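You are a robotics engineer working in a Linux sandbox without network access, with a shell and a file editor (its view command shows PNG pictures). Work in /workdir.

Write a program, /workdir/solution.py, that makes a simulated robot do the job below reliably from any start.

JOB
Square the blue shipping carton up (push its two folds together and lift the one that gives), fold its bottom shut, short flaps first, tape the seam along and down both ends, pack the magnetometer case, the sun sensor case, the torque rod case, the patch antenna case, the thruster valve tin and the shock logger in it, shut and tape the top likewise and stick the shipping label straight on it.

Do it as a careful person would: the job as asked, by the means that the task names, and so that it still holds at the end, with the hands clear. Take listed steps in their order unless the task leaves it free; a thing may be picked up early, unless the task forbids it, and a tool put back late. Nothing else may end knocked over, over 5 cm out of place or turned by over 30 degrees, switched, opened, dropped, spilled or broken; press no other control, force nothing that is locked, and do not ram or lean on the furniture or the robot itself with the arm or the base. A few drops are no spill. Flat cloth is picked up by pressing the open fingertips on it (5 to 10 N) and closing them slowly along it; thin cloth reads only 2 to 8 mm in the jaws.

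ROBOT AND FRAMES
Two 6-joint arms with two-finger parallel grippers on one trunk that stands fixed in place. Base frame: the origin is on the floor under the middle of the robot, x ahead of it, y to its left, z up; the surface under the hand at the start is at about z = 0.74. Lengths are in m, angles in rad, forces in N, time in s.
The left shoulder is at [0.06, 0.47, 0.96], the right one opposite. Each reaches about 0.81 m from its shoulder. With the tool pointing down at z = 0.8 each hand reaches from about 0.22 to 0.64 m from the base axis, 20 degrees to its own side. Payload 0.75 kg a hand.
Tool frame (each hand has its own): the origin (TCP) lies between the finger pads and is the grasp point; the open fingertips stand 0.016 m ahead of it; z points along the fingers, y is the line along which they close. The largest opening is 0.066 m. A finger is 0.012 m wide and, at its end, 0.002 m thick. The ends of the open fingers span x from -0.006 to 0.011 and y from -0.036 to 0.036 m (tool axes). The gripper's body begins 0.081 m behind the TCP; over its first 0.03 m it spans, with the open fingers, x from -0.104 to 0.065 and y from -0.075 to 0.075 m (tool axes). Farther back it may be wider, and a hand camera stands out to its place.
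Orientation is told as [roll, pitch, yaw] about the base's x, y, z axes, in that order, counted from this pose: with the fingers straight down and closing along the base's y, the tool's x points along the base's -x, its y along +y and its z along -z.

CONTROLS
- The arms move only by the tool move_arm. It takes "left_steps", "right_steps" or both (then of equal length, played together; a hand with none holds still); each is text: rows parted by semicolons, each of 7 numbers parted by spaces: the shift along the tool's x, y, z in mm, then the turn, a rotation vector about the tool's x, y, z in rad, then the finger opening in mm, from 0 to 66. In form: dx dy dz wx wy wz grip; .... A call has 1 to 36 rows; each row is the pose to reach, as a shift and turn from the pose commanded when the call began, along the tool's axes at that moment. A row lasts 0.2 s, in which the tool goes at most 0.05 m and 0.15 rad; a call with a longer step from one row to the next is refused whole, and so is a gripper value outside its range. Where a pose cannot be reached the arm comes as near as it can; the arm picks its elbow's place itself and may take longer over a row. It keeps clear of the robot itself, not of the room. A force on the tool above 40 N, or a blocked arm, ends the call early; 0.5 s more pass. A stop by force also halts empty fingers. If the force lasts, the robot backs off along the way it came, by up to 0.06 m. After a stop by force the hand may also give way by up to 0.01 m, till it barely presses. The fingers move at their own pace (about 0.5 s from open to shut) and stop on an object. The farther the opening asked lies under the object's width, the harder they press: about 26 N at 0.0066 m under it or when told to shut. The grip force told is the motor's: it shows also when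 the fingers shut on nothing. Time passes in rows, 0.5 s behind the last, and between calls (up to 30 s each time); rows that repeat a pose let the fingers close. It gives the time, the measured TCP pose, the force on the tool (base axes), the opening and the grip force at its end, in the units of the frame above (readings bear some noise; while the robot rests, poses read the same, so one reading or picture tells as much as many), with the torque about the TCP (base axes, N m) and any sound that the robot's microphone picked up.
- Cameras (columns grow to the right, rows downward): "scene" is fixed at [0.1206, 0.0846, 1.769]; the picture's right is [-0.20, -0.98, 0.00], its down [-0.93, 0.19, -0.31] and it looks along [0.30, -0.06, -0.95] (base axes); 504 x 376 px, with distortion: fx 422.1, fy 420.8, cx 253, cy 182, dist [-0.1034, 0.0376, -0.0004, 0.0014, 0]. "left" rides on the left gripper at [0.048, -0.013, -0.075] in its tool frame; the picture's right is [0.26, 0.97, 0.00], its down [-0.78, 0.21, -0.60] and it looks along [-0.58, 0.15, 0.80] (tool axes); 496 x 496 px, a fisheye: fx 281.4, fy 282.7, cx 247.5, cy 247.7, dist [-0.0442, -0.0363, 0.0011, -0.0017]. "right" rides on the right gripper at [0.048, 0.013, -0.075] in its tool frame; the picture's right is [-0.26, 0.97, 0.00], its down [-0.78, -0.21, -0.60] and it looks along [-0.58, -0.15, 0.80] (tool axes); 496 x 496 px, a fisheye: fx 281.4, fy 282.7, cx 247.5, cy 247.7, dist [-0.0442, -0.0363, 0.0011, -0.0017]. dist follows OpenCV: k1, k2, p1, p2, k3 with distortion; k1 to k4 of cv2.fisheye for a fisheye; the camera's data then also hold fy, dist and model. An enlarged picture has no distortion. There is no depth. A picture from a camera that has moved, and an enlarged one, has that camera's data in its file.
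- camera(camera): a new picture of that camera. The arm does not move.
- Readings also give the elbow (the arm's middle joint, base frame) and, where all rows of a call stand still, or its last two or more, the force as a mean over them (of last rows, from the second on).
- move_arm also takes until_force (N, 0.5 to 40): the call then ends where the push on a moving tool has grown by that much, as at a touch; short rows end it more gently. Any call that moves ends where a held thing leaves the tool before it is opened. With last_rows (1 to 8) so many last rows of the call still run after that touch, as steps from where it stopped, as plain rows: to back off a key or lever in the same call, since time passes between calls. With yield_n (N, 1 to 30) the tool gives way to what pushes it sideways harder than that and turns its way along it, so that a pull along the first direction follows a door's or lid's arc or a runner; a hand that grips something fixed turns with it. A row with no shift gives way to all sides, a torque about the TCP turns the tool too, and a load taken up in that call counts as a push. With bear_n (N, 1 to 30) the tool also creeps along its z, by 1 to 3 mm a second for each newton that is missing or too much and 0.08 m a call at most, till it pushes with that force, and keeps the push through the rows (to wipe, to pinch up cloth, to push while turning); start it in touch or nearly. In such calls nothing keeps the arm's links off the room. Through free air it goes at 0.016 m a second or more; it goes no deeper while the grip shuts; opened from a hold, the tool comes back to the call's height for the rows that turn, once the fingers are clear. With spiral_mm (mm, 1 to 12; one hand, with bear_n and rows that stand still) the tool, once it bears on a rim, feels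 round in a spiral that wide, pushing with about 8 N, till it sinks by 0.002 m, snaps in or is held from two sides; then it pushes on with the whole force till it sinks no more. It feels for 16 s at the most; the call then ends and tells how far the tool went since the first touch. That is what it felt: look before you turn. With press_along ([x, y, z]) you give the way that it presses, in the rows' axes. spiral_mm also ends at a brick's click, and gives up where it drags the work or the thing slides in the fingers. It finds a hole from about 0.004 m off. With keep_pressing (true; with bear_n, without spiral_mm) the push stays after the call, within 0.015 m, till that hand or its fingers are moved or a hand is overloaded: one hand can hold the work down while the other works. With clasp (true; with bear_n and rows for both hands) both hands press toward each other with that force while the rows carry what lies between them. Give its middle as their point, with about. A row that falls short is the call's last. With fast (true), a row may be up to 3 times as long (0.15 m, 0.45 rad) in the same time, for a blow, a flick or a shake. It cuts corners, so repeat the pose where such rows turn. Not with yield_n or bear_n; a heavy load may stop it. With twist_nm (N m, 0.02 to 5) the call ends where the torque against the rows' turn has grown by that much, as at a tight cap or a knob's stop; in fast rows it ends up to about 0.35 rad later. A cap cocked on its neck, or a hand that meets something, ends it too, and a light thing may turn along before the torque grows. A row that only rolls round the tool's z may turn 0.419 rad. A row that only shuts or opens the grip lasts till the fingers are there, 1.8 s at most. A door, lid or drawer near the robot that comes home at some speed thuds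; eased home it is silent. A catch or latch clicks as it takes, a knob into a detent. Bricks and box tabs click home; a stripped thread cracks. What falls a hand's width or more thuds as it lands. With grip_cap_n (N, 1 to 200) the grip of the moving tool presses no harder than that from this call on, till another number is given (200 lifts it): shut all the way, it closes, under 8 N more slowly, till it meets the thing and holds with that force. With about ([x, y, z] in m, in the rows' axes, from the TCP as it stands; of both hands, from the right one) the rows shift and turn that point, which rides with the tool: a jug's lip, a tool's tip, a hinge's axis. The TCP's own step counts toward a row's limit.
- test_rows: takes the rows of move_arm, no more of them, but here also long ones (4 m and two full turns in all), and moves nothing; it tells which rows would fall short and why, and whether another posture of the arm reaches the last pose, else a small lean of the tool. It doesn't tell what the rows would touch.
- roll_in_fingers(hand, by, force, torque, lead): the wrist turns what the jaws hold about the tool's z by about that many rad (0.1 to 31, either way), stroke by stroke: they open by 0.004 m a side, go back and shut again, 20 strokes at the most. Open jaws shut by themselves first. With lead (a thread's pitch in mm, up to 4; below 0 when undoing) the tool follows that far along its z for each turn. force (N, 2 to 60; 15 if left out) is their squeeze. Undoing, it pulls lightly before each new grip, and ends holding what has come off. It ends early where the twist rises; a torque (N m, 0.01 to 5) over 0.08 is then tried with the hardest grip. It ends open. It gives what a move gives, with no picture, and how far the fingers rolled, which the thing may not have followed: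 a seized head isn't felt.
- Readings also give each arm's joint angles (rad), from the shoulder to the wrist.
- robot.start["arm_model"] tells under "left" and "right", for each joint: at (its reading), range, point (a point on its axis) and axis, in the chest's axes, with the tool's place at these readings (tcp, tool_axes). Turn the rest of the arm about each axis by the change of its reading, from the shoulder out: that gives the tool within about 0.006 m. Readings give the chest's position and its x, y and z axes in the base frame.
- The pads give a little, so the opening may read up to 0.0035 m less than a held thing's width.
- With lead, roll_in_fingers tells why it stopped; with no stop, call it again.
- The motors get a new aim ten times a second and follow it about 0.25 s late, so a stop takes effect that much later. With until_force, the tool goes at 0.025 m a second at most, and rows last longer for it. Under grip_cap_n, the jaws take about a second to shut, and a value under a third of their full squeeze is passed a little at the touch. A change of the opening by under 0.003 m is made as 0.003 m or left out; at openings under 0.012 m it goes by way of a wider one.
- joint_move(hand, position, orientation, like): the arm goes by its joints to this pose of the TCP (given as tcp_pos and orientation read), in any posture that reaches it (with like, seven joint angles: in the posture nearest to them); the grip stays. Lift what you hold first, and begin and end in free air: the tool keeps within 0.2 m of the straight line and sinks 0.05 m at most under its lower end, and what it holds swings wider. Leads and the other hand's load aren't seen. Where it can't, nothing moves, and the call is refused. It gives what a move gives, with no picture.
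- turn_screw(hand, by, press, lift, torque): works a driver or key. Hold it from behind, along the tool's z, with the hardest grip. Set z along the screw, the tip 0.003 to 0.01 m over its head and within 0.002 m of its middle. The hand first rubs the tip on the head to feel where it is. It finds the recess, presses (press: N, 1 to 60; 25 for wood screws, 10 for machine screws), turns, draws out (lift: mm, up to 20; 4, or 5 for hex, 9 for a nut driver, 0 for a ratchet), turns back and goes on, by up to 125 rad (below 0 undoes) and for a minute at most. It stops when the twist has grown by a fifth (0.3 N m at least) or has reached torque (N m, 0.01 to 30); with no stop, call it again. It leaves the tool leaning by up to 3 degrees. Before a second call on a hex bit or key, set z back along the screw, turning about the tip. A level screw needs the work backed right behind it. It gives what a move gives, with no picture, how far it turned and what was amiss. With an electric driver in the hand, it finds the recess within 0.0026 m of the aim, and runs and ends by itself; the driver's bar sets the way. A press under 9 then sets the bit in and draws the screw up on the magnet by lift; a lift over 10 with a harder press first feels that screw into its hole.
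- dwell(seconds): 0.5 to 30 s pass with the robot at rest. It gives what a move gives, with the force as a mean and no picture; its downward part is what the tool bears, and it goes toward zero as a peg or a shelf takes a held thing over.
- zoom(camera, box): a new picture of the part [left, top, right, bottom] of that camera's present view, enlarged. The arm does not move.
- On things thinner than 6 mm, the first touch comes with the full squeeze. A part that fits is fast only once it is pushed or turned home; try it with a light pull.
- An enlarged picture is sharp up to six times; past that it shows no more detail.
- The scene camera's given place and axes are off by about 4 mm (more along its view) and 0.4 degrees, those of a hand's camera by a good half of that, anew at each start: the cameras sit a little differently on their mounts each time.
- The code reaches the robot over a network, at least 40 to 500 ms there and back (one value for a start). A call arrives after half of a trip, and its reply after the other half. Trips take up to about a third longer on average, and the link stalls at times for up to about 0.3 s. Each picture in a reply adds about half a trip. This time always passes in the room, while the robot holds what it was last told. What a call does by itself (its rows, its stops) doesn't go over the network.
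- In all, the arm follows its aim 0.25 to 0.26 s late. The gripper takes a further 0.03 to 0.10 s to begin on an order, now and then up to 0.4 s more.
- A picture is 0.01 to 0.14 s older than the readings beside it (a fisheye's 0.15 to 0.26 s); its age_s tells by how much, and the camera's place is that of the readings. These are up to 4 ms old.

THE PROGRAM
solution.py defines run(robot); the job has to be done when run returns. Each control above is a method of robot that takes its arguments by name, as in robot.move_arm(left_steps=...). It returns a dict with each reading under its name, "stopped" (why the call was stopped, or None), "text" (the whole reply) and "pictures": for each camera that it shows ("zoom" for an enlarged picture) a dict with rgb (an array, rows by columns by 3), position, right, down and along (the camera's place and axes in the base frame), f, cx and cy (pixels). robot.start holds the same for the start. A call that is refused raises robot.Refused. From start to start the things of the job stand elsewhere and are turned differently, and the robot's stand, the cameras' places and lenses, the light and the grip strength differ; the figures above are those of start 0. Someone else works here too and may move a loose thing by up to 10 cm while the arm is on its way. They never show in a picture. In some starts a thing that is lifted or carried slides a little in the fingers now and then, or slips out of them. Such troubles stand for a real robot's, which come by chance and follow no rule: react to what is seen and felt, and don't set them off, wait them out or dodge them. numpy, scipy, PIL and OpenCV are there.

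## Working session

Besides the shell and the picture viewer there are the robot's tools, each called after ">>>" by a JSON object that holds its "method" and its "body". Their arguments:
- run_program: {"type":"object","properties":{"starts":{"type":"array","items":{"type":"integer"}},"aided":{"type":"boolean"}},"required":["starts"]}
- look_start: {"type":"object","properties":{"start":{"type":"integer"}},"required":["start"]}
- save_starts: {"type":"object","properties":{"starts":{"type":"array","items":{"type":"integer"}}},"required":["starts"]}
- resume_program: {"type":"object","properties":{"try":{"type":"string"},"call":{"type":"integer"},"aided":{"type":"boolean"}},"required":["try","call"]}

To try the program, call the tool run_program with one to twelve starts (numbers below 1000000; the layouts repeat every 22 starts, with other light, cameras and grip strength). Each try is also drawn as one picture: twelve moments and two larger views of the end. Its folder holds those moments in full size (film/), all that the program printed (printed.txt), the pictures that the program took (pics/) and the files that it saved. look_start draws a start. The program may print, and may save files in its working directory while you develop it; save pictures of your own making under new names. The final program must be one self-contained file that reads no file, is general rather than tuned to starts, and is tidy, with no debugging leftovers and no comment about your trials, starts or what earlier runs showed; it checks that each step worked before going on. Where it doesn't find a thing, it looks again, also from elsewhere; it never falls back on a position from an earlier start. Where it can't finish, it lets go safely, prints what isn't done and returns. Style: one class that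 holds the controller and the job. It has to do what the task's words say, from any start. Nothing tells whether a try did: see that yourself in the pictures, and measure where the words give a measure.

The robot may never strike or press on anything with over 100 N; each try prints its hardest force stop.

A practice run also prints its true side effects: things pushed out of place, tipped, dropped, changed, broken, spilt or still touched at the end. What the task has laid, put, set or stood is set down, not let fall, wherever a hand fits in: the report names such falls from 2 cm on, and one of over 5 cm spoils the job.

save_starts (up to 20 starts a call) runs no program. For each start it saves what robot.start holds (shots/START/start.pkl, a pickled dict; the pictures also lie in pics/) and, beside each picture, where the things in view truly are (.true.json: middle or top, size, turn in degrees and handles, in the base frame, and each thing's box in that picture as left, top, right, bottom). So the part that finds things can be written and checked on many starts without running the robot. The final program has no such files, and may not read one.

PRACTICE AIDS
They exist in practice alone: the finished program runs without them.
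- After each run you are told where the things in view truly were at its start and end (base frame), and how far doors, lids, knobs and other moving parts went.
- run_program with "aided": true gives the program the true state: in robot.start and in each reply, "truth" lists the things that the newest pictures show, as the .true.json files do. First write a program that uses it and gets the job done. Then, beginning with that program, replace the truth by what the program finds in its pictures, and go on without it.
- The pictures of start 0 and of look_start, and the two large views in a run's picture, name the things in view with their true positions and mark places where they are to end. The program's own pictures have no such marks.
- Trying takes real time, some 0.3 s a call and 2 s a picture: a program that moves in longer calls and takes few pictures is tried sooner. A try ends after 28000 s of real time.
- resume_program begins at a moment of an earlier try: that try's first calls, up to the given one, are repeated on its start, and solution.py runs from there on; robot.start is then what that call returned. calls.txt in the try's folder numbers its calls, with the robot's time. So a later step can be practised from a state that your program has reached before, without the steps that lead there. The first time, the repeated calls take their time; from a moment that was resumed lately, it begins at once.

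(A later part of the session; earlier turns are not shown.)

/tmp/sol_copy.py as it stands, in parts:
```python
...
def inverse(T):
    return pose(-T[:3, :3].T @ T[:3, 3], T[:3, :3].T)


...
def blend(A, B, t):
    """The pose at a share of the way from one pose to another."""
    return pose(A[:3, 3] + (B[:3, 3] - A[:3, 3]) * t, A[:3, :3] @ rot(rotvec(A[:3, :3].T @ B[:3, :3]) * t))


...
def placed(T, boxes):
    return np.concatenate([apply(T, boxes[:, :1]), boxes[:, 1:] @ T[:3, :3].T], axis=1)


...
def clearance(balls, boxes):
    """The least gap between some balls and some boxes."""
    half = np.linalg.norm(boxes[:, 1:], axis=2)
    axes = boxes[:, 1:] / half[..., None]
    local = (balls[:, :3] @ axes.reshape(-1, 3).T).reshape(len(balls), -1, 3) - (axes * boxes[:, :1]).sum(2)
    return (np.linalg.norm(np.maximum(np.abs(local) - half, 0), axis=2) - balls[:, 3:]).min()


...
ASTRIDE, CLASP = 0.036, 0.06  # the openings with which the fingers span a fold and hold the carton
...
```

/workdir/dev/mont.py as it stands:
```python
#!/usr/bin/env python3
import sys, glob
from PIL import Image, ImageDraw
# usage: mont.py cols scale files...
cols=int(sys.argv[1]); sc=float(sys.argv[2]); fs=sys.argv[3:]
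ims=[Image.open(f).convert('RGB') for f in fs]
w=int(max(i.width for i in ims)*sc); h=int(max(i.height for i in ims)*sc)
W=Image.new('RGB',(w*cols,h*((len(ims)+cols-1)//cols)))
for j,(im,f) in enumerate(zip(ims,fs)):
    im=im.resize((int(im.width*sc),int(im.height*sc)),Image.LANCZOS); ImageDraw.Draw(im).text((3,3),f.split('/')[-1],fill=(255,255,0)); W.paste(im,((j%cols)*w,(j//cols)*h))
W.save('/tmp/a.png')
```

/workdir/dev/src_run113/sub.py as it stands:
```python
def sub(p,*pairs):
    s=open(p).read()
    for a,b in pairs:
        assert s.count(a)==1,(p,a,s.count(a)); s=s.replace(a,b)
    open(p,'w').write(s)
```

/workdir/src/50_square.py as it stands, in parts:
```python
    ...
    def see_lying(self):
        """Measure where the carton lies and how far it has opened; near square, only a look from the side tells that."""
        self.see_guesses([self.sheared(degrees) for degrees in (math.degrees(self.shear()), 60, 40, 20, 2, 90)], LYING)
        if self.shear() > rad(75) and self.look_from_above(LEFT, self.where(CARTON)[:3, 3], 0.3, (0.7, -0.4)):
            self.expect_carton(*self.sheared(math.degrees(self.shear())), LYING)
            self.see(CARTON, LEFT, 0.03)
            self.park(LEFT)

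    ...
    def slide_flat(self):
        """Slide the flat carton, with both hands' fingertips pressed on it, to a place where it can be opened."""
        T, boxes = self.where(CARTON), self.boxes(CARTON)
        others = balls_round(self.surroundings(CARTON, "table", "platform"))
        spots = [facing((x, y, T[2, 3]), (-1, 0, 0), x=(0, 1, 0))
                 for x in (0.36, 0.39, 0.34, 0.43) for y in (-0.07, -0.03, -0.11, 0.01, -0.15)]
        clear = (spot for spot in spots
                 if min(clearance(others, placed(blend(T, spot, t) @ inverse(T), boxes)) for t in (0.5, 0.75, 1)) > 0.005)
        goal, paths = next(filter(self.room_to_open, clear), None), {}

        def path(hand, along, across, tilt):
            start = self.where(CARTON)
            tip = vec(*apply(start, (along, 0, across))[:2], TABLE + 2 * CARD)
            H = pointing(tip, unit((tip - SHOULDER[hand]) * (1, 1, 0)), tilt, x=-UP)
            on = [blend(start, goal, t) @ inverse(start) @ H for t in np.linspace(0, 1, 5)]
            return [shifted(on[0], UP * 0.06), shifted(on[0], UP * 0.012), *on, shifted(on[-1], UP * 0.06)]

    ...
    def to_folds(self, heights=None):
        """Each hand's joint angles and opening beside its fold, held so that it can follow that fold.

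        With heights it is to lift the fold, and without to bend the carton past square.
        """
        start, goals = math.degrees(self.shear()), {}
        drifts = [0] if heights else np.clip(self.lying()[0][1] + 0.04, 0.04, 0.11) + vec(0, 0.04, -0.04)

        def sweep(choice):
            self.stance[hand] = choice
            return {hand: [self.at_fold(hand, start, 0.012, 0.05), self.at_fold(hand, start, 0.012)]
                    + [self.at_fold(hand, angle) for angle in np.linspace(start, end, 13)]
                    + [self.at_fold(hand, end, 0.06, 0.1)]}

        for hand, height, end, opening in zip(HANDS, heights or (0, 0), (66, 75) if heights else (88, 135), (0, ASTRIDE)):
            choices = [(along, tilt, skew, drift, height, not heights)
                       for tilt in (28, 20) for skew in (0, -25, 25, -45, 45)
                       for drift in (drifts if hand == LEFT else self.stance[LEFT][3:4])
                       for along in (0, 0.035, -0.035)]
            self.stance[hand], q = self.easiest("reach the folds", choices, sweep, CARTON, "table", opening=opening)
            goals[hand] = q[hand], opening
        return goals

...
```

```bash
cd /workdir/src; cat > /tmp/e.py <<'EOF'
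from sub import sub
sub('50_square.py',
('"""Measure where the carton lies and how far it has opened; near square, only a look from the side tells that."""', '"""Measure where the carton lies and how far it has opened. Near square, only a side view tells that."""'),
('''        clear = (spot for spot in spots
                 if min(clearance(others, placed(blend(T, spot, t) @ inverse(T), boxes)) for t in (0.5, 0.75, 1)) > 0.005)
''', '''        clear = (spot for spot in spots
                 if all(clearance(others, placed(blend(T, spot, t) @ inverse(T), boxes)) > 0 for t in (0.5, 0.75, 1)))
'''),
('''        for hand, height, end, opening in zip(HANDS, heights or (0, 0), (66, 75) if heights else (88, 135), (0, ASTRIDE)):
''', '''        ends = (66, 75) if heights else (88, 135)
        for hand, height, end, opening in zip(HANDS, heights or (0, 0), ends, (0, ASTRIDE)):
'''))
EOF
PYTHONPATH=. python3 /tmp/e.py; cd /workdir; awk '/^== 13/{p=1} p' runs/113_start104/log.txt | grep -v "fit carton" | cut -c1-190 | head -24; echo; awk '/^== 5/{p=1} p' runs/113_start106/log.txt | grep -n "Mishap\|STOP\|<" | cut -c1-150; cat src/65_tape.py
```

```text
== 13 pack the shock logger
  [592] fit shock scene 1.00 [0.641 0.109 0.75 ] 109.2  
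  easiest take the shock logger ['T', 0.036, -45] {'l': (0.56, [-0.4, 0.8, 1.4, -1.1, 0.5, 1.8])}
  [595] fit shock left 0.98 [0.641 0.113 0.75 ] 109.1  [-0.8  0.1  0.3  2.1 -1.2 -3.3]
[596] t=1317 mv | l [0.637 0.12  0.768] e[1 0 3] F[-7  2  3] g54.2 | r [ 0.148 -0.609  1.043] e[-2  2  0] F[ 1  0 -1] g66.0
[597] t=1318 mv | l [0.642 0.113 0.76 ] e[1 0 3] F[-7  3  2] g54.2 | r [ 0.148 -0.609  1.043] e[-2  2  0] F[ 0  0 -1] g66.0
Mishap: the shock logger isn't between the fingers.
[600] t=1325 mv | l [0.636 0.118 0.829] e[-1  0 -2] F[ 8 -4 -3] g15.0 | r [ 0.148 -0.609  1.043] e[-2  2  0] F[1 0 0] g66.0
  [602] fit shock scene 0.27 [0.643 0.107 0.75 ] 108.8  
  [604] fit shock scene 0.99 [0.671 0.117 0.75 ] 108.2  
  easiest take the shock logger ['T', 0.036, -45] {'l': (0.18, [-0.3, 0.9, 1.2, 2.2, -0.6, -1.4])}
[607] t=1342 mv | l [0.672 0.107 0.772] e[ 0 -1  4] F[-10   5   2] g15.0 | r [ 0.148 -0.609  1.043] e[-2  2  0] F[1 0 0] g66.0
[609] t=1351 mv | l [0.658 0.199 0.809] e[ 2  2 -1] F[ 2 -1 -4] g15.0 | r [ 0.148 -0.609  1.043] e[-2  2  0] F[0 0 0] g66.0
  [611] fit shock scene 1.00 [0.651 0.208 0.75 ] 108.0  
  easiest take the shock logger ['T', 0.036, 24] {'l': (0.73, [-0.3, 0.7, 1.2, -0.3, 0.8, -2.0])}
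  [614] fit shock left 1.00 [0.65 0.21 0.75] 107.8  [-0.8  0.2  0.3  2.  -1.3 -3.3]
[615] t=1368 mv | l [0.648 0.215 0.768] e[1 1 3] F[-6  3  2] g54.1 | r [ 0.148 -0.609  1.043] e[-2  2  0] F[0 0 0] g66.0
[616] t=1370 mv | l [0.653 0.211 0.758] e[3 1 3] F[-9  4  2] g54.1 | r [ 0.148 -0.609  1.043] e[-2  2  0] F[ 0 -1  0] g66.0
Mishap: the shock logger isn't between the fingers.
[619] t=1375 mv | l [0.651 0.214 0.829] e[1 1 0] F[ 1 -1 -4] g15.0 | r [ 0.148 -0.609  1.043] e[-2  2  0] F[0 0 0] g66.0
  [621] fit shock scene 0.24 [0.642 0.204 0.75 ] 105.9  
  [623] fit shock scene 1.00 [0.671 0.212 0.75 ] 103.4  
  easiest take the shock logger ['T', 0.036, -45] {'l': (0.47, [-0.1, 0.8, 1.3, -1.0, 0.8, 1.9])}
  [626] fit shock left 0.97 [0.671 0.215 0.75 ] 103.2  [-0.8  0.1  0.3  2.1 -1.2 -3.4]

57:      <194 rip>
66:      <205 rip>
69:      <207 rip, rip, rip, rip>
73:      <210 rip, rip, rip, rip, rip, rip>
74:      <211 rip>
79:      <217 rip>
85:      <222 rip, rip>
88:      <225 snap>
104:      <243 rip>
108:      <246 rip, rip, rip, rip, rip, rip, rip>
109:      <247 rip, rip, rip, rip>
113:      <253 snap>
125:      <267 rip>
129:      <270 rip, rip, rip, rip, rip, rip, rip>
130:      <271 rip, rip, rip, rip>
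134:      <277 snap>
137:Mishap: the tape has a gap.
170:      <328 rip>
174:      <331 rip>
176:      <332 rip>
184:      <342 rip>
187:      <344 rip, rip, rip, rip>
191:      <347 rip, rip, rip, rip, rip, rip>
192:      <348 rip>
199:      <357 rip>
203:      <360 rip>
205:      <361 rip>
208:      <364 snap>
224:      <381 rip>
228:      <384 rip, rip, rip, rip, rip, rip>
229:      <385 rip, rip, rip>
233:      <391 snap>
245:      <405 rip>
249:      <408 rip, rip, rip>
250:      <409 snap, rip>
254:      <415 snap>
257:Mishap: the tape has a gap.
291:      <467 rip>
294:      <469 rip, rip>
304:      <480 rip>
306:      <481 rip, rip, rip, rip>
310:      <484 rip, rip, rip, rip, rip>
311:      <485 rip>
317:      <492 rip>
321:      <495 rip>
324:      <497 snap>
340:      <514 rip>
344:      <517 rip, rip, rip, rip, rip, rip, rip>
345:      <518 rip, rip, rip, rip>
349:      <524 snap>
362:      <539 rip>
365:      <541 rip, rip, rip>
366:      <542 snap, rip>
370:      <548 snap>
373:Mishap: the tape has a gap.
401:Mishap: there is no clear way for the right hand.

    # ------------------------------------------------------------ taping

    def see_held(self, name, hand, spread):
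        """Measure how a thing sits in a hand, from which it may be off by a spread in the hand's axes."""
        T, before = self.at(hand), (self.state.copy(), self.doubt.copy())
        self.expect(name, T @ inverse(self.holds[name]))
        R, lever = T[:3, :3], self.where(name)[:3, 3] - backed(T, TIP)[:3, 3]
        effect = np.block([[R, np.cross(R.T, lever).T], [np.zeros((3, 3)), R]]) * spread
        self.doubt[PART[name], PART[name]] = effect @ effect.T
        self.held[hand] = []
        seen = self.see(name, hand, 0.012) or self.see(name, hand, 0.04)
        self.hold(hand, name, inverse(self.where(name)) @ self.at(hand))
        self.state, self.doubt = before
        return seen

    def slant(self):
        """By how many degrees the gun dips in a hand that points straight down."""
        return math.degrees(math.atan2(self.holds[GUN][0, 2], -self.holds[GUN][2, 2]))

    def on_nose(self, G, degrees):
        """The hand's pose with the gun in it tipped onto its nose, which draws back so as to take up no more room."""
        G = G @ pose((-0.057 * math.sin(rad(degrees)), 0, 0))
        return turned(G, G[:3, 1] * rad(degrees), apply(G, NOSE)) @ self.holds[GUN]

    def tipping(self, G):
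        """The hand's poses while the gun, loose between the pads, turns from lying flat to how it is held."""
        def poses(first):
            last = min(self.slant(), STEEP)
            return [backed(self.on_nose(G, degrees), TIP) for degrees in np.linspace(first, last, 7)]

        return [backed(pose(pads[:3, 3], hand[:3, :3]), -TIP) for pads, hand in zip(poses(0), poses(self.slant()))]

    def raising(self, G):
        """The hand's poses from there on until the gun hangs over its place: steeply, or it would slip round."""
        poses = [self.on_nose(G, degrees) for degrees in np.minimum(self.slant() + np.linspace(0, 16, 4), STEEP)]
        return poses + [shifted(poses[-1], UP * 0.03 - G[:3, 0] * 0.01)]

    def gun_spot(self, G):
        """The gun's pose, turned a little if the wrist's stop is in the way there, and joint angles over its handle."""
        def path(G):
            T = self.tipping(G)[0]
            return {RIGHT: [backed(T, 0.09), T, self.raising(G)[-1]]}

        choices = [turned(G, UP * rad(turn), (G @ GUN_GRASP)[:3, 3]) for turn in (0, 4, -4, 8, -8, 12, -12, 16, -16)]
        G, q = self.easiest("reach the tape gun", choices, path, GUN, "table", opening=0.04, most=0.4, laden=False)
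        return G, q[RIGHT]

    def swing(self, goal):
        """Take the hand to a pose, turning the hanging gun round in free air near the right shoulder."""
        start = self.aim(RIGHT)
        first, last = [azimuth(T[:3, 1]) + SQUARE for T in (start, goal)]

        def path(choice):
            place, pitch, way = choice
            hands = [upright(place, yaw) @ pitched(pitch) @ pose(R=GUN_HOLD[:3, :3])
                     for yaw in first + np.linspace(0, way * (way * (last - first) % (2 * math.pi)), 7)]
            near, far = [shifted(blend(end, T, 0.3), UP * 0.5 * (place[2] - end[2, 3]))
                         for end, T in ((start, hands[0]), (goal, hands[-1]))]
            return [near, *hands, far, goal]

        places = (0.38, -0.47, 1.01), (0.33, -0.5, 1.01), (0.4, -0.56, 1.01), (0.36, -0.45, 1.1)
        gap, best = self.room(RIGHT), (0, None)
        for choice in itertools.product(places, (72, 62), (1, -1)):
            ease = rehearse(RIGHT, [start, *path(choice)], gap, self.posture(RIGHT), best[0])[0]
            best = (ease * 1.05, choice) if ease > best[0] else best
        if best[0]:
            self.move({RIGHT: path(best[1])}, 0.1)
        else:
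            self.travel(RIGHT, goal, near=self.posture(RIGHT), speed=0.1)

    def topple_gun(self):
        """Tip the gun, which a fall has left standing on its roll, over with the fingertips pressed on its top."""
        G = self.where(GUN)
        back, top = unit(G[:3, 2] * (1, 1, 0)), apply(G, ROLL) + UP * 0.053

        def path(choice):
            turn, tilt, sign = choice
            out = rot(UP * rad(turn)) @ unit((top - SHOULDER[RIGHT]) * (1, 1, 0))
            stations = (-0.012, 0.06), (-0.012, 0.012), (-0.012, 0), (-0.072, -0.012), (-0.06, 0.06)
            return {RIGHT: [pointing(top + back * by + UP * up, out, tilt, x=out * sign) for by, up in stations]}

        choices = [(turn, tilt, sign) for tilt in (0, 20, 40) for turn in (0, 40, -40) for sign in (-1, 1)]
        choice, q = self.easiest("lay the tape gun flat", choices, path, GUN, opening=0, most=0.6)
        self.travel(RIGHT, q[RIGHT], 0)
        _, above, first, last, away = path(choice)[RIGHT]
        self.move({RIGHT: [above, *[self.pressing(RIGHT, H, -UP * 4) for H in (first, last)], away]}, 0.03)
        self.expect(GUN, shifted(G, -back * 0.07))
        self.fallen.add(GUN)
        self.park(RIGHT)
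        self.check_place(GUN)
        if abs(self.where(GUN)[2, 2]) < 0.5:
            raise Failed("the tape gun doesn't lie flat")

    def grasp_handle(self, T, hold):
        """Shut the right hand on the gun's handle at a pose; hold is how the gun is going to sit in it."""
        self.move({RIGHT: T}, 0.06)
        self.set_grip({RIGHT: 0})
        if abs(self.gap(RIGHT) - 0.022) > 0.004:
            raise Failed("the tape gun's handle isn't between the fingers")
        self.hold(RIGHT, GUN, hold)

    def bear_gun(self):
        """Make up for the gun's weight from now on."""
        self.load[RIGHT] = 0.3, apply(inverse(self.holds[GUN]), (0.02, -0.005, -0.005))

    def fetch_gun(self):
        """Lay the gun in its place, right side up: hung by the end of its handle, it can be laid to either side."""
        def path(choice):
            G, (sign, tilt, roll) = self.where(GUN), choice
            end, nose = apply(G, HANDLE_END), unit(G[:3, 0] * (1, 1, 0))
            out = (end - SHOULDER[RIGHT]) * (1, 1, 0)
            top = end + UP * 0.27 + unit(out) * (np.clip(np.linalg.norm(out), 0.27, 0.42) - np.linalg.norm(out))
            low, half, high = [backed(pointing(p, nose, tilt * share, y=G[:3, 1] * sign) @ rolled(roll * share), -TIP)
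                               for p, share in ((end, 1), (end + UP * 0.13 + nose * 0.04, 0.5), (top, 0))]
            return {RIGHT: [backed(low, 0.09), low, half, high]}

        def plan():
            choices = [(sign, tilt, roll) for roll in (0, 15, -15) for sign in (1, -1)
                       for tilt in (0, 20, -15, 40, -30)]
            chosen[:] = self.easiest("take the tape gun up", choices, path, GUN, "table", opening=0.044, most=0.5)
            return {RIGHT: (chosen[1][RIGHT], 0.044)}

        if abs(self.where(GUN)[2, 2]) < 0.5:
            self.topple_gun()
        chosen = []
        self.approach(GUN, plan)
        _, low, *up = path(chosen[0])[RIGHT]
        self.grasp_handle(low, backed(pointing(HANDLE_END, vec(1, 0, 0), DANGLING, y=(0, chosen[0][0], 0)), -TIP))
        self.move({RIGHT: up}, 0.05)
        self.bear_gun()
        self.put_gun_back()

    def take_gun(self):
        """Take the gun by its handle and tip it onto its nose, so that it hangs from the hand at a slant."""
        self.check_place(GUN)
        if self.gun_place is not None and self.has_moved(GUN, self.gun_place, 0.12) or self.where(GUN)[2, 2] < 0.5:
            self.fetch_gun()
        self.holds[GUN] = GUN_HOLD
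        self.approach(GUN, lambda: {RIGHT: (self.gun_spot(self.where(GUN))[1], 0.04)})
        self.gun_place = self.where(GUN) if self.gun_place is None else self.gun_place
        G = self.gun_spot(self.where(GUN))[0]
        self.grasp_handle(self.tipping(G)[0], GUN_HOLD)
        self.set_grip({RIGHT: 0}, grip_cap_n=10)
        self.move({RIGHT: self.tipping(G)}, 0.05, rest=2)
        self.set_grip({RIGHT: 0}, grip_cap_n=200)
        self.move({RIGHT: self.raising(G)[:-1]}, 0.05)
        self.bear_gun()
        self.move({RIGHT: self.raising(G)[-1]}, 0.05)
        self.see_gun()
        self.swing(self.stroke(self.where(CARTON))[0])

    def see_gun(self):
        """Measure how the gun sits in the hand, in which it may have slid or turned."""
        return self.see_held(GUN, RIGHT, vec(0.005, 0.001, 0.005, 0.03, 0.1, 0.03))

    def lift_gun(self):
        """Take the gun from wherever it is at the carton to where the stroke begins."""
        T = self.where(CARTON)
        along, across, height = apply(inverse(T) @ self.at(RIGHT) @ inverse(self.holds[GUN]), ROLLER)
        if abs(across) < 0.05:
            self.roll((along, max(height - TOP, 0.04), along * 200), (-0.165, 0.045, -10), speed=0.06)

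    def return_gun(self):
        """See to it that the gun lies where it was first taken from, also after a fall."""
        def astray():
            return GUN in self.fallen or np.greater(apart(self.gun_place, self.where(GUN)), (0.04, rad(25))).any()

        if self.holding[RIGHT]:
            self.put_gun_back()
        if astray():
            self.check_place(GUN)
            self.fetch_gun()
        if astray():
            raise Failed("the tape gun isn't in its place")

    def put_gun_back(self):
        """Set the held gun on its nose at its place, let it turn in the fingers till it lies flat, and let go."""
        G = self.gun_spot(self.gun_place)[0]
        self.swing(self.raising(G)[-1])
        self.see_gun()
        self.move({RIGHT: self.raising(G)[-2::-1]}, 0.04)
        if self.slant() < STEEP:
            self.set_grip({RIGHT: 0}, grip_cap_n=10)
        self.load[RIGHT] = NO_LOAD
        self.move({RIGHT: self.tipping(G)[::-1]}, 0.05, rest=2)
        self.let_go(RIGHT, 0.04)
        self.move({RIGHT: backed(self.aim(RIGHT), 0.09)})
        self.expect(GUN, G)
        self.holds[GUN] = GUN_HOLD
        self.park(RIGHT)
        self.check_place(GUN)

    def rolling(self, T, *points):
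        """The hand's poses for the gun's roller to be at points (along the seam, over the top, lean of the gun)."""
        guns = [facing((along, 0, TOP + height), (0, 1, 0), x=(-math.sin(rad(lean)), 0, -math.cos(rad(lean))))
                for along, height, lean in points]
        return [T @ gun @ pose(-ROLLER) @ self.holds[GUN] for gun in guns]

    def stroke(self, T):
        """The outline of the whole taping stroke, for planning."""
        return self.rolling(T, (-0.165, 0.03, -15), (-0.152, -0.045, -48), (-0.135, 0.012, -48), (-0.11, 0.03, -5),
                            (0, 0.012, 5), (0.126, 0.012, 28), (0.155, 0, 68), (0.135, -0.055, 68), (0.16, 0.07, 40))

    def seam_search(self, T):
        """The choices, their paths and the opening with which the left hand may hold the carton beside its seam."""
        return ([(along, turn) for turn in (10, 30, 50) for along in (0, 0.04)],
                lambda choice: {LEFT: [shifted(self.straddle(T), UP * 0.04), self.beside_seam(T, choice)]}, 0.04)

    def ease_of_taping(self, T, most=0.9):
        """How easy it is to fold the long flaps, take the gun and tape, with the carton at a pose."""
        at_gun = placed(inverse(self.where(GUN) @ GUN_GRASP) @ T, self.hull())
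        most = min(most, clearance(np.vstack([finger_balls(0.04), PALM]), at_gun) / 0.035)
        return self.ease_of(([0], lambda _: {RIGHT: self.stroke(T)}, 0.02), self.long_flap_search(LEFT, T),
                            self.seam_search(T), self.long_flap_search(RIGHT, T), most=most)

    def roll(self, *points, speed=0.025):
        """Lead the gun's roller through points. Tells whether tape was heard to come off the roll."""
        def reachable(along, height, lean):
            leans = lean * np.linspace(1, 0.6, 11)
            poses = self.rolling(self.where(CARTON), *[(along, height, less) for less in leans])
            return next((T for T in poses if spare_reach(RIGHT, T) > 0.012), poses[-1])

        self.heard.clear()
        if not self.move({RIGHT: [reachable(*point) for point in points]}, speed, rest=1):
            raise Failed("the tape gun was stopped")
        return "rip" in self.heard

    def press_roller(self, point, inward):
        """Step the roller from a point in the air into the card, until it trails its aim or pries the fingers open.

        Gives the point that is then aimed at.
        """
        def trails(aim):
            self.roll(aim)
            G = inverse(self.where(CARTON)) @ self.at(RIGHT) @ inverse(self.holds[GUN])
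            return vec((aim[:2] - (apply(G, ROLLER) - UP * TOP)[::2]) @ inward[:2], self.gap(RIGHT))

        self.roll(point, speed=0.04)
        self.see_gun()
        free = trails(point + inward * 0.006)
        for depth in np.arange(0.02, 0.052, 0.003):
            if (trails(point + inward * depth) - free > (0.009, 0.0004)).any():
                return point + inward * depth
        raise Failed("the tape gun doesn't meet the carton")

    def tape_stretch(self, point, inward, firmer, onward):
        """Set the roller on and roll it onward, again and harder if no tape is heard. Gives the aim at the end."""
        for aim in self.press_roller(point, inward) + np.outer(firmer + vec(0, 0.003, 0.006, 0.009), inward):
            if self.roll(aim, aim + onward, speed=0.02):
                return aim + onward
        raise Failed("the tape doesn't stick")

    def tape_wall(self, side, first, last, leans):
        """Tape an end wall from one height to another. The squarer the gun stands, the less it pries the fingers."""
        def path(lean):
            return {RIGHT: self.rolling(self.where(CARTON), (side * 0.155, first, lean), (side * 0.135, -0.058, lean))}

        try:
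            lean = self.easiest("", leans, path, CARTON, least=0.39, most=0.4)[0]
        except Failed:
            lean = leans[-1]
        return self.tape_stretch(vec(side * 0.155, first, lean), vec(-side, 0, 0), 0.004, vec(0, last - first, 0))

    def hold_beside_seam(self):
        """Take the left hand off the seam, and hold the carton down with it beside that."""
        T = self.where(CARTON)
        choice, q = self.easiest("hold the carton", *self.seam_search(T)[:2], CARTON, opening=0.04)
        H = self.beside_seam(T, choice)
        if self.at(LEFT)[2, 3] > H[2, 3] + 0.04:
            self.travel(LEFT, q[LEFT])
        self.move({LEFT: [shifted(self.straddle(T), UP * 0.04), (shifted(H, UP * 0.04), 0.04)]}, 0.1)
        self.move({LEFT: self.pressing(LEFT, H, -UP * 11)}, 0.04)

    def roll_off_top(self, height):
        """Roll along the rest of the seam and round its left end."""
        self.roll((0.06, height, 12), (0.126, height + 0.002, 28), (0.138, height + 0.016, 35), (0.157, 0.028, 50))

    def tear_off(self):
        """Draw the gun away, which parts the tape, and clear the top. Tells whether all of the seam is seen taped."""
        self.roll((0.16, 0.07, 40), speed=0.06)
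        self.move({LEFT: shifted(self.at(LEFT), UP * 0.06 - self.where(CARTON)[:3, 1] * 0.04)})
        self.park(LEFT)
        self.roll((0.05, 0.05, 20), (-0.165, 0.045, -10), speed=0.08)
        self.see_carton([90] * 4, (48, 90, 48, 90))
        seam = apply(self.where(CARTON), [(u, 0, TOP) for u in np.linspace(-0.11, 0.11, 12)])
        return (self.looks_like(TAPE, seam) > 0.5).all()

    def lay_tape(self):
        """Roll the tape up the right end wall, along the seam and down the left end wall."""
        landing, down = vec(-0.108, 0.034, -5), vec(0, -1, 0)
        along = self.tape_wall(-1, -0.042, 0.002, (-60, -56, -52, -48))[0]
        self.roll((along, 0.004, -45), (along, 0.03, -35), (-0.108, 0.034, -12))
        height = self.tape_stretch(landing, down, 0.006, vec(0.078, 0, 5))[1]
        self.hold_beside_seam()
        self.roll_off_top(height)
        along, height, _ = self.tape_wall(1, -0.005, -0.048, (82, 78, 74, 70, 66))
        self.roll((along, height, 60), (0.155, height, 50))
        for firmer in (0.007, 0.01, None):
            if self.tear_off():
                return
            if firmer:
                self.hold_beside_seam()
                aim = self.press_roller(landing, down) + down * firmer
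                self.roll(aim)
                self.roll_off_top(aim[1])
        raise Failed("the tape has a gap")
```

```bash
cd /workdir/runs/113_start106; sed -n '40,137p' log.txt | sed 's/| l .* | r/| r/' | cut -c1-150 | sed -n '1,100p'; ls *.png | tr '\n' ' ' | cut -c1-1500
```

```text
   why ['T', 0.05, -12] left {'room': (0.58), 'reach': (0.16), 'bend': (0.52), 'gap': ((-0.012), 'carton', 1)} || {'room': 9, 'reach': 9, 'bend': 9, '
   why ['T', 0.05, -12] left {'room': (0.41), 'reach': (0.088), 'bend': (1.04), 'gap': ((-0.037), 'carton', 1)} || {'room': (0.22), 'reach': (0.088), 
  easiest take the magnetometer case ['T', 0.05, 0] {'l': (0.84, [-0.6, 0.7, 1.3, 0.0, 1.2, -0.8])}
  [50] fit magnetometer left 0.99 [0.465 0.164 0.754] 6.6  [ 0.3  0.1  0.4  0.9  2.1 -2.8]
[51] t=100 mv | r [ 0.15  -0.61   1.041] e[-1  1 -3] F[ 2 -2  1] g66.0
[52] t=102 mv | r [ 0.15  -0.61   1.041] e[-1  1 -3] F[ 2 -2  0] g66.0
[54] t=106 mv | r [ 0.15  -0.61   1.041] e[-1  1 -3] F[ 1 -1 -1] g66.0
  easiest set down the magnetometer case [[0.462, 0.4, 0.754], 5.996] {'l': (1.0, [-0.2, 0.4, 1.8, 0.0, 0.9, -0.0])}
[56] t=111 mv | r [ 0.149 -0.61   1.041] e[-1  1 -3] F[ 1 -1  0] g66.0
[57] t=113 mv | r [ 0.149 -0.61   1.041] e[-1  1 -3] F[ 1 -2  0] g66.0
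[58] t=114 mv | r [ 0.149 -0.61   1.041] e[-1  1 -2] F[ 1 -1  0] g66.0
[59] t=116 mv | r [ 0.149 -0.61   1.041] e[-1  1 -2] F[ 1 -1  1] g66.0
[61] t=119 mv | r [ 0.149 -0.61   1.041] e[-1  1 -2] F[ 2 -1  1] g66.0
  LIKE 63 carton left 0.00
[64] t=123 mv | r [ 0.149 -0.61   1.041] e[-1  2 -2] F[ 1 -1  0] g66.0
  [66] fit magnetometer scene 0.99 [0.465 0.399 0.754] -10.2  
 truth None 
checkpoint s2 call 66
== 3 square the carton up
  [67] fit carton scene 0.99 [ 0.385 -0.095  0.747] 88.7 [ 3. -0. -0.  0.  0.] 
  easiest take the sun sensor case ['T', 0.045, 0] {'l': (0.98, [-0.4, 0.6, 1.5, 0.0, 1.1, -1.9])}
  easiest take the torque rod case ['T', 0.028, -12] {'l': (0.57, [-0.6, 0.8, 1.0, 0.2, 1.1, -1.4])}
  easiest take the patch antenna case ['T', 0.055, 0] {'l': (0.99, [-0.3, 0.0, 2.3, 0.0, 0.8, -1.3])}
  easiest take the thruster valve tin ['T', 0.048, 0] {'l': (0.71, [-0.2, 0.9, 0.9, 0.0, 1.4, 1.3])}
  easiest take the shock logger ['T', 0.036, 0] {'l': (0.95, [-0.5, 0.4, 1.7, -0.2, 1.1, -2.7])}
  easiest reach the folds [0, 28, 0, 0, 0, 0] {'l': (0.99, [-0.6, 0.5, 1.8, -0.7, 0.6, -0.1])}
  easiest reach the folds [0, 28, 0, 0, 0, 0] {'r': (0.99, [0.2, 0.3, 2.2, 0.8, 0.7, -0.4])}
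  [71] fit carton left 0.88 [ 0.384 -0.097  0.747] 89.5 [ 2.  0. -0.  0.  0.] [ 0.4  0.   0.4  0.8  2.2 -2.9]
  [73] fit carton right 1.05 [ 0.384 -0.096  0.747] 89.0 [ 2.  0. -0.  1.  0.] [ 0.   0.1 -0.4  0.3  2.3  1.3]
[74] t=146 mv | r [ 0.377 -0.298  0.757] e[-3  0 -1] F[-1 -1  2] g36.0
[75] t=150 mv | r [ 0.378 -0.297  0.751] e[-2  0  5] F[-14  -9  19] g35.9
[76] t=153 mv | r [ 0.38  -0.289  0.757] e[ 0 -1 -1] F[-4 -2  2] g36.0
[77] t=155 mv | r [ 0.381 -0.287  0.759] e[  5 -15  -4] F[  0 -20  -4] g38.8/9
[78] t=158 mv | r [ 0.38  -0.27   0.824] e[  6 -10  -2] F[ -1 -12   0] g37.2/4
[79] t=166 mv | r [ 0.382 -0.159  0.918] e[ 5 -1  7] F[-3 -6  7] g35.9
[80] t=169 mv | r [ 0.381 -0.241  0.871] e[ 1 -2  1] F[0 0 3] g36.0
[81] t=172 mv | r [ 0.38  -0.289  0.95 ] e[ 1  1 -1] F[ 0  1 -5] g36.0
  [84] fit carton scene 0.99 [ 0.385 -0.09   0.779] 88.4 [24.  0. -0.  0.  0.] 
  easiest reach the folds [0, 28, 0, 0.08, 0, 1] {'l': (0.99, [-0.6, 0.5, 1.8, -0.7, 0.6, -0.1])}
  easiest reach the folds [0, 28, 0, 0.08, 0, 1] {'r': (0.99, [0.3, 0.2, 2.1, 0.7, 0.8, -0.2])}
  [88] fit carton left 1.00 [ 0.384 -0.09   0.779] 89.6 [24.  0. -0.  0.  0.] [ 0.4 -0.1  0.5  0.9  2.1 -2.9]
  [90] fit carton right 1.00 [ 0.384 -0.09   0.779] 88.5 [24.  0.  0.  1.  1.] [ 0.1  0.3 -0.6  0.3  2.5  1.3]
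[91] t=198 mv | r [ 0.379 -0.284  0.802] e[ 0 -2  0] F[2 1 3] g36.0
[92] t=200 mv | r [ 0.38  -0.27   0.802] e[ 3 -6  0] F[ -6 -10   4] g36.7/3
[93] t=207 mv | r [ 0.38  -0.204  0.906] e[10  2 19] F[-4 -7 20] g39.1/11
[94] t=210 mv | r [ 0.379 -0.203  0.906] e[10  4 19] F[-4 -6 18] g39.3/11
[97] t=225 mv | r [ 0.387 -0.094  0.859] e[11  6 26] F[ -4 -10  21] g36.4/2
[98] t=229 mv | r [ 0.375 -0.181  0.898] e[0 5 5] F[3 5 4] g36.4
[99] t=231 mv | r [ 0.38  -0.209  0.905] e[0 2 0] F[ 6  4 -2] g35.7
[100] t=233 mv | r [ 0.379 -0.257  0.985] e[0 2 0] F[ 0  1 -4] g35.5
  [102] fit carton scene 0.96 [ 0.384 -0.115  0.828] 88.0 [91. -0. -0.  0. -0.] 
 truth None 
checkpoint s3 call 102
== 4 stand it bottom up
  [103] fit magnetometer scene 0.49 [0.465 0.401 0.754] -10.4  
  [104] fit magnetometer scene 0.99 [0.465 0.399 0.754] -9.8  
  [103] fit sun scene 0.85 [0.5   0.273 0.753] 80.9  
  [103] fit torque scene 0.49 [0.597 0.143 0.754] 38.1  
  [105] fit torque scene 1.00 [0.598 0.144 0.754] 37.8  
  [103] fit patch scene 0.67 [0.324 0.395 0.751] 147.8  
  [103] fit thruster scene 0.10 [0.608 0.334 0.756] 0.0  
  [106] fit thruster scene 0.99 [0.609 0.332 0.756] 0.0  
  [103] fit shock scene 0.81 [0.377 0.211 0.75 ] 131.4  
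  [103] fit tape scene 0.72 [ 0.488 -0.427  0.769] 19.7  
  easiest hold the carton T {'l': (0.98, [-0.6, 0.7, 2.0, 0.9, -1.3, 1.2])}
  easiest hold the carton T {'r': (0.94, [-0.1, 0.6, 2.3, -1.5, -1.5, -1.4])}
  [110] fit carton left 0.93 [ 0.385 -0.117  0.828] 86.9 [91. -0. -1.  0.  0.] [ 0.4 -0.3  0.5  1.   2.1 -2.6]
  [112] fit carton right 0.97 [ 0.388 -0.117  0.828] 87.6 [91.  0. -1.  0. -0.] [-0.2  0.1 -0.6  0.9  2.   1.2]
[113] t=264 mv | r [ 0.382 -0.249  0.873] e[0 0 0] F[-4 -1  3] g59.7
[114] t=266 mv | r [ 0.389 -0.244  0.873] e[ 10 -10  -1] F[ -4 -17   2] g59.7
[116] t=276 mv | r [ 0.398 -0.126  0.882] e[  9 -10  -2] F[ -5 -16   3] g59.7
[117] t=278 mv | r [ 0.399 -0.126  0.879] e[ 10 -10   2] F[ -4 -14   6] g59.7
[119] t=281 mv | r [ 0.398 -0.16   0.882] e[-1  1 -2] F[ 5  2 -5] g59.7
  [122] fit carton scene 0.90 [0.355 0.001 0.876] 90.8 [89.  1.  1.  2. -2.] 
 truth None 
checkpoint s4 call 122
NOTE 0.35,0.00,91 
== 5 shut and tape its bottom
  [123] fit carton scene 0.89 [0.355 0.001 0.876] 90.8 [89.  1.  2.  1. -2.] 
  easiest fold the short flaps 0 {'l': (0.99, [-0.5, 0.0, 2.1, -0.9, 0.9, 0.0])}
  easiest fold the short flaps 0 {'r': (0.99, [0.4, 0.0, 2.0, 0.9, 0.9, -0.1])}
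  [127] fit carton left 1.02 [ 0.354 -0.001  0.876] 89.9 [89.  1.  2.  1. -2.] [ 0.4 -0.2  0.6  0.9  2.  -2.6]
  [129] fit carton right 0.98 [ 0.357 -0.     0.876] 90.6 [89.  1.  2.  1. -2.] [-0.1  0.2 -0.4  0.6  1.9  1.1]
[130] t=318 mv | r [ 0.357 -0.117  0.864] e[1 3 4] F[2 3 5] g60.2
[132] t=336 mv | r [ 0.359 -0.1    0.913] e[ 2 -1 -4] F[ 0 -2 -5] g60.4
[133] t=338 mv | r [ 0.36  -0.112  1.001] e[ 1  0 -1] F[ 0  0 -4] g59.7
  [136] fit carton scene 0.89 [ 0.36  -0.002  0.876] 90.1 [90.  1. 86.  1. 91.] 
  [137] fit magnetometer scene 0.45 [0.465 0.4   0.754] -10.0  
  [138] fit magnetometer scene 1.03 [0.465 0.398 0.754] -10.1  
  [137] fit sun scene 0.85 [0.5   0.274 0.753] 82.8  
  [137] fit torque scene 0.63 [0.599 0.144 0.754] 38.0  
  [137] fit patch scene 0.67 [0.324 0.395 0.751] 147.8  
  [137] fit thruster scene 0.18 [0.608 0.333 0.756] 0.0  
  [139] fit thruster scene 1.00 [0.609 0.331 0.756] 0.0  
  [137] fit shock scene 0.00 [0.377 0.211 0.75 ] 130.9  
  [140] fit shock scene 0.00 [0.377 0.211 0.75 ] 130.9  
  [137] fit tape scene 0.74 [ 0.489 -0.428  0.769] 19.7  
  easiest hold the carton T {'l': (0.98, [-0.5, 0.3, 1.4, -0.7, 1.1, 1.3])}
f0006_carton.png f0009_magnetometer.png f0010_sun.png f0011_torque.png f0012_patch.png f0013_thruster.png f0014_shock.png f0016_tape.png f0017_shipping.png f0018_instruction.png f0021_carton.png f0024_carton.png f0027_carton.png f0030_carton.png f0034_carton.png f0037_carton.png f0040_carton.png f0043_carton.png f0045_magnetometer.png f0045_patch.png f0045_shock.png f0045_sun.png f0045_tape.png f0045_thruster.png f0045_torque.png f0046_magnetometer.png f0047_thruster.png f0050_magnetometer.png f0066_magnetometer.png f0067_carton.png f0071_carton.png f0073_carton.png f0084_carton.png f0088_carton.png f0090_carton.png f0102_carton.png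 f0103_magnetometer.png f0103_patch.png f0103_shock.png f0103_sun.png f0103_tape.png f0103_thruster.png f0103_torque.png f0104_magnetometer.png f0105_torque.png f0106_thruster.png f0110_carton.png f0112_carton.png f0122_carton.png f0123_carton.png f0127_carton.png f0129_carton.png f0136_carton.png f0137_magnetometer.png f0137_patch.png f0137_shock.png f0137_sun.png f0137_tape.png f0137_thruster.png f0137_torque.png f0138_magnetometer.png f0139_thruster.png f0140_shock.png f0144_carton.png f0146_carton.png f0156_carton.png f0160_carton.png f0162_carton.png f0168_carton.png f0169_tape.png f0172_tape.png f0181_tape.png f0187_tape.png f0200_tape.png f0215_tape.png f0230_carton.png f0238_tape.png f0255_carton.png f0262_tape.png f0279_carton.png f0285_tape.png f0292_tape.png f0293_carton.png f0297_carton.png f0299_carton.png f0305_carton.png f0306_tape.p
```

```bash
cd /workdir/runs/113_start106; awk '/^== 5/{p=1} p' log.txt | sed -n '44,137p' | sed 's/| l .* | r/| r/' | cut -c1-110 | grep -v easiest; ls pics | sed -n '1,400p' | grep -c zoom; grep -n "zoom" calls.txt | awk '$0 ~ /^[0-9]+:/' | sed -n '48,60p' | cut -c1-120
```

```text
[176] t=456 mv | r [ 0.499 -0.445  0.89 ] e[-1 -1 -2] F[-7 -1 -4] g21.9/11
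[178] t=462 mv | r [ 0.536 -0.432  0.915] e[1 0 2] F[-10  -1  -2] g21.8/32
[179] t=464 mv | r [ 0.528 -0.435  0.943] e[ 3  0 -1] F[ 1  0 -8] g21.8/33
  [181] fit tape right 0.69 [ 0.548 -0.41   0.91 ] 17.9  [-0.1  0.2 -0.4  0.8  2.4  1.2]
[183] t=482 mv | r [ 0.534 -0.302  1.128] e[ 1 -1  0] F[-7  0 -9] g21.8/32
[185] t=495 mv | r [ 0.599 -0.359  0.95 ] e[ 1 -1 -2] F[-10   1  -4] g21.8/32
  [187] fit tape right 0.72 [ 0.574 -0.345  0.912] 134.7  [-0.   0.3 -0.5  0.8  2.2  1.2]
[188] t=499 mv | r [ 0.596 -0.355  0.95 ] e[ 1 -1 -1] F[-10   1  -5] g21.8/32
[189] t=501 mv | r [ 0.585 -0.347  0.947] e[ 0 -2 -4] F[12 -2 -5] g21.8/32
[190] t=502 mv | r [ 0.584 -0.347  0.948] e[ 2 -4 -3] F[13 -4 -6] g21.8/32
[191] t=504 mv | r [ 0.583 -0.347  0.949] e[ 3 -6 -2] F[15 -5 -6] g21.8/33
[192] t=505 mv | r [ 0.582 -0.347  0.95 ] e[ 4 -8 -1] F[16 -6 -5] g21.8/32
[193] t=506 mv | r [ 0.58  -0.346  0.95 ] e[  5 -10  -1] F[16 -8 -5] g21.8/32
      <194 rip>
[194] t=510 mv | r [ 0.577 -0.344  0.991] e[ 5 -9 -4] F[ 4 -3 -9] g21.9/33
[197] t=529 mv | r [ 0.486 -0.256  1.136] e[2 1 0] F[7 2 0] g21.8/33
[198] t=531 mv | r [ 0.471 -0.242  1.144] e[3 0 1] F[ 8  1 -1] g21.8/33
  [200] fit tape right 0.76 [ 0.477 -0.258  1.098] 144.2  [-0.1  0.3 -0.5  0.8  2.3  1.2]
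[201] t=535 mv | r [ 0.468 -0.244  1.141] e[2 0 2] F[ 6  3 -1] g21.8/33
[202] t=536 mv | r [ 0.469 -0.245  1.126] e[ 2 -1  1] F[7 3 0] g21.8/32
[203] t=538 mv | r [ 0.468 -0.245  1.125] e[ 1 -1  3] F[6 2 1] g21.8/32
[204] t=539 mv | r [ 0.468 -0.245  1.125] e[ 1 -1  6] F[8 3 2] g21.8/33
      <205 rip>
[205] t=540 mv | r [ 0.468 -0.245  1.125] e[ 1 -1  9] F[6 1 5] g21.8/32
[206] t=542 mv | r [ 0.467 -0.244  1.125] e[ 1 -1 12] F[6 2 6] g21.8/32
      <207 rip, rip, rip, rip>
[207] t=548 mv | r [ 0.397 -0.182  1.127] e[ 1 -1 17] F[4 1 8] g21.8/32
[208] t=554 mv | r [ 0.396 -0.182  1.127] e[ 0  0 17] F[4 1 7] g21.8/32
[209] t=557 mv | r [ 0.396 -0.182  1.127] e[ 0  0 17] F[3 2 4] g21.8/32
      <210 rip, rip, rip, rip, rip, rip>
      <211 rip>
[212] t=580 mv | r [0.139 0.044 1.099] e[0 1 0] F[ 2 -8 -7] g21.8/32
[213] t=588 mv | r [0.097 0.08  0.977] e[ 0  0 -3] F[  4 -12  -2] g21.8/32
  [215] fit tape right 0.58 [0.125 0.042 0.986] -43.3  [-0.1  0.3 -0.4  0.8  2.3  1.2]
[216] t=593 mv | r [0.104 0.076 0.978] e[-1  1 -3] F[-4 10 -6] g21.8/32
      <217 rip>
[217] t=596 mv | r [0.112 0.069 0.979] e[-3  2 -2] F[-7 14 -7] g21.8/32
[218] t=597 mv | r [0.112 0.068 0.979] e[-6  3 -2] F[-8 14 -6] g21.8/33
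[219] t=598 mv | r [0.112 0.065 0.98 ] e[-7  3 -1] F[-8 14 -6] g21.8/32
[220] t=600 mv | r [0.113 0.064 0.979] e[-9  3 -2] F[-9 14 -6] g21.8/32
[221] t=601 mv | r [0.114 0.062 0.981] e[-11   4   0] F[-9 12 -6] g21.8/32
      <222 rip, rip>
[222] t=605 mv | r [0.115 0.06  0.938] e[-12   4   0] F[-7  4 -2] g21.9/32
[224] t=614 mv | r [0.142 0.044 1.022] e[-1  3 -1] F[ 0  1 -7] g22.1/33
      <225 snap>
[225] t=618 mv | r [0.159 0.028 1.16 ] e[-1  1  0] F[-1  0 -8] g21.8/32
[226] t=620 mv | r [0.159 0.028 1.161] e[-1  1  1] F[-1  1 -6] g21.8/33
[229] t=637 mv | r [ 0.524 -0.291  1.15 ] e[1 0 1] F[-7  0 -9] g21.8/32
  [230] fit carton scene 0.94 [ 0.347 -0.14   0.876] 139.0 [92. 89. 90. 90. 90.] 
[234] t=654 mv | r [ 0.525 -0.292  1.151] e[ 2 -1  2] F[-2  0 -5] g21.8/32
[235] t=656 mv | r [ 0.525 -0.292  1.151] e[ 3 -1  2] F[-2  1 -4] g21.8/32
[236] t=660 mv | r [ 0.473 -0.238  1.143] e[ 2 -1  0] F[8 3 0] g21.8/32
  [238] fit tape right 0.67 [ 0.477 -0.25   1.09 ] 131.3  [-0.   0.3 -0.5  0.8  2.3  1.2]
[239] t=664 mv | r [ 0.472 -0.238  1.147] e[2 0 1] F[ 0  1 -8] g21.8/32
[240] t=666 mv | r [ 0.472 -0.237  1.133] e[2 1 1] F[6 2 0] g21.8/32
[241] t=667 mv | r [ 0.471 -0.237  1.132] e[2 1 4] F[8 2 1] g21.8/33
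[242] t=668 mv | r [ 0.47  -0.236  1.132] e[1 1 7] F[7 2 3] g21.8/32
      <243 rip>
[243] t=670 mv | r [ 0.47  -0.236  1.132] e[ 1  2 10] F[5 2 4] g21.8/33
[244] t=671 mv | r [ 0.469 -0.236  1.132] e[ 0  2 13] F[6 2 5] g21.8/33
[245] t=673 mv | r [ 0.469 -0.236  1.132] e[-1  2 20] F[6 1 9] g21.8/33
      <246 rip, rip, rip, rip, rip, rip, rip>
      <247 rip, rip, rip, rip>
[249] t=701 mv | r [0.136 0.052 1.104] e[-1  1 -1] F[  3 -10  -7] g21.8/33
[250] t=704 mv | r [0.155 0.037 1.166] e[-1  2  0] F[-1  0 -8] g21.8/32
[251] t=706 mv | r [0.155 0.037 1.167] e[-1  2  1] F[ 0  1 -6] g21.8/32
      <253 snap>
[254] t=723 mv | r [ 0.527 -0.287  1.159] e[ 2 -1  1] F[-8 -1 -8] g21.8/33
  [255] fit carton scene 0.89 [ 0.348 -0.136  0.876] 138.4 [92. 89. 89. 90. 90.] 
[258] t=738 mv | r [ 0.528 -0.287  1.16 ] e[ 3 -1  2] F[-2  0 -6] g21.8/32
[259] t=741 mv | r [ 0.528 -0.287  1.16 ] e[ 3 -1  2] F[-4  0 -5] g21.8/33
[260] t=745 mv | r [ 0.472 -0.235  1.153] e[2 0 2] F[ 7  2 -1] g21.8/32
  [262] fit tape right 0.73 [ 0.475 -0.251  1.097] 153.0  [-0.1  0.3 -0.5  0.8  2.2  1.2]
[263] t=749 mv | r [ 0.475 -0.233  1.151] e[2 1 2] F[7 2 0] g21.8/32
[264] t=750 mv | r [ 0.475 -0.233  1.136] e[3 0 1] F[ 8  2 -1] g21.8/33
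[265] t=752 mv | r [ 0.474 -0.233  1.134] e[2 1 3] F[6 3 1] g21.8/32
[266] t=753 mv | r [ 0.474 -0.233  1.134] e[2 1 6] F[5 3 2] g21.8/32
      <267 rip>
[267] t=754 mv | r [ 0.473 -0.233  1.134] e[1 0 9] F[6 2 4] g21.8/32
[268] t=756 mv | r [ 0.473 -0.233  1.134] e[ 1  0 12] F[6 2 5] g21.8/32
[269] t=758 mv | r [ 0.472 -0.233  1.134] e[ 0  0 21] F[6 1 9] g21.8/32
      <270 rip, rip, rip, rip, rip, rip, rip>
      <271 rip, rip, rip, rip>
[273] t=787 mv | r [0.139 0.063 1.106] e[-1  2 -2] F[  3 -12  -8] g21.8/32
[274] t=789 mv | r [0.157 0.045 1.169] e[-2  1  0] F[-1  0 -7] g21.8/32
[275] t=791 mv | r [0.158 0.045 1.17 ] e[-1  1  1] F[ 0  1 -5] g21.8/33
      <277 snap>
[278] t=809 mv | r [ 0.528 -0.282  1.162] e[1 0 1] F[-8 -2 -9] g21.8/32
  [279] fit carton scene 0.89 [ 0.35  -0.133  0.876] 137.9 [92. 89. 89. 90. 90.] 
Mishap: the tape has a gap.
244
138:138 350.6 s zoom
139:139 351.9 s zoom
140:140 353.0 s zoom
144:144 367.2 s zoom
146:146 369.6 s zoom
156:156 400.7 s zoom
160:160 414.2 s zoom
162:162 416.5 s zoom
168:168 436.7 s zoom
169:169 437.6 s zoom
172:172 443.6 s zoom
181:181 466.3 s zoom
187:187 496.6 s zoom
```

```bash
cd /workdir/runs/113_start106; python3 /workdir/dev/mont.py 3 0.85 f0187_tape.png f0200_tape.png f0215_tape.png f0230_carton.png f0255_carton.png f0279_carton.png
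```

```text
(no output)
```

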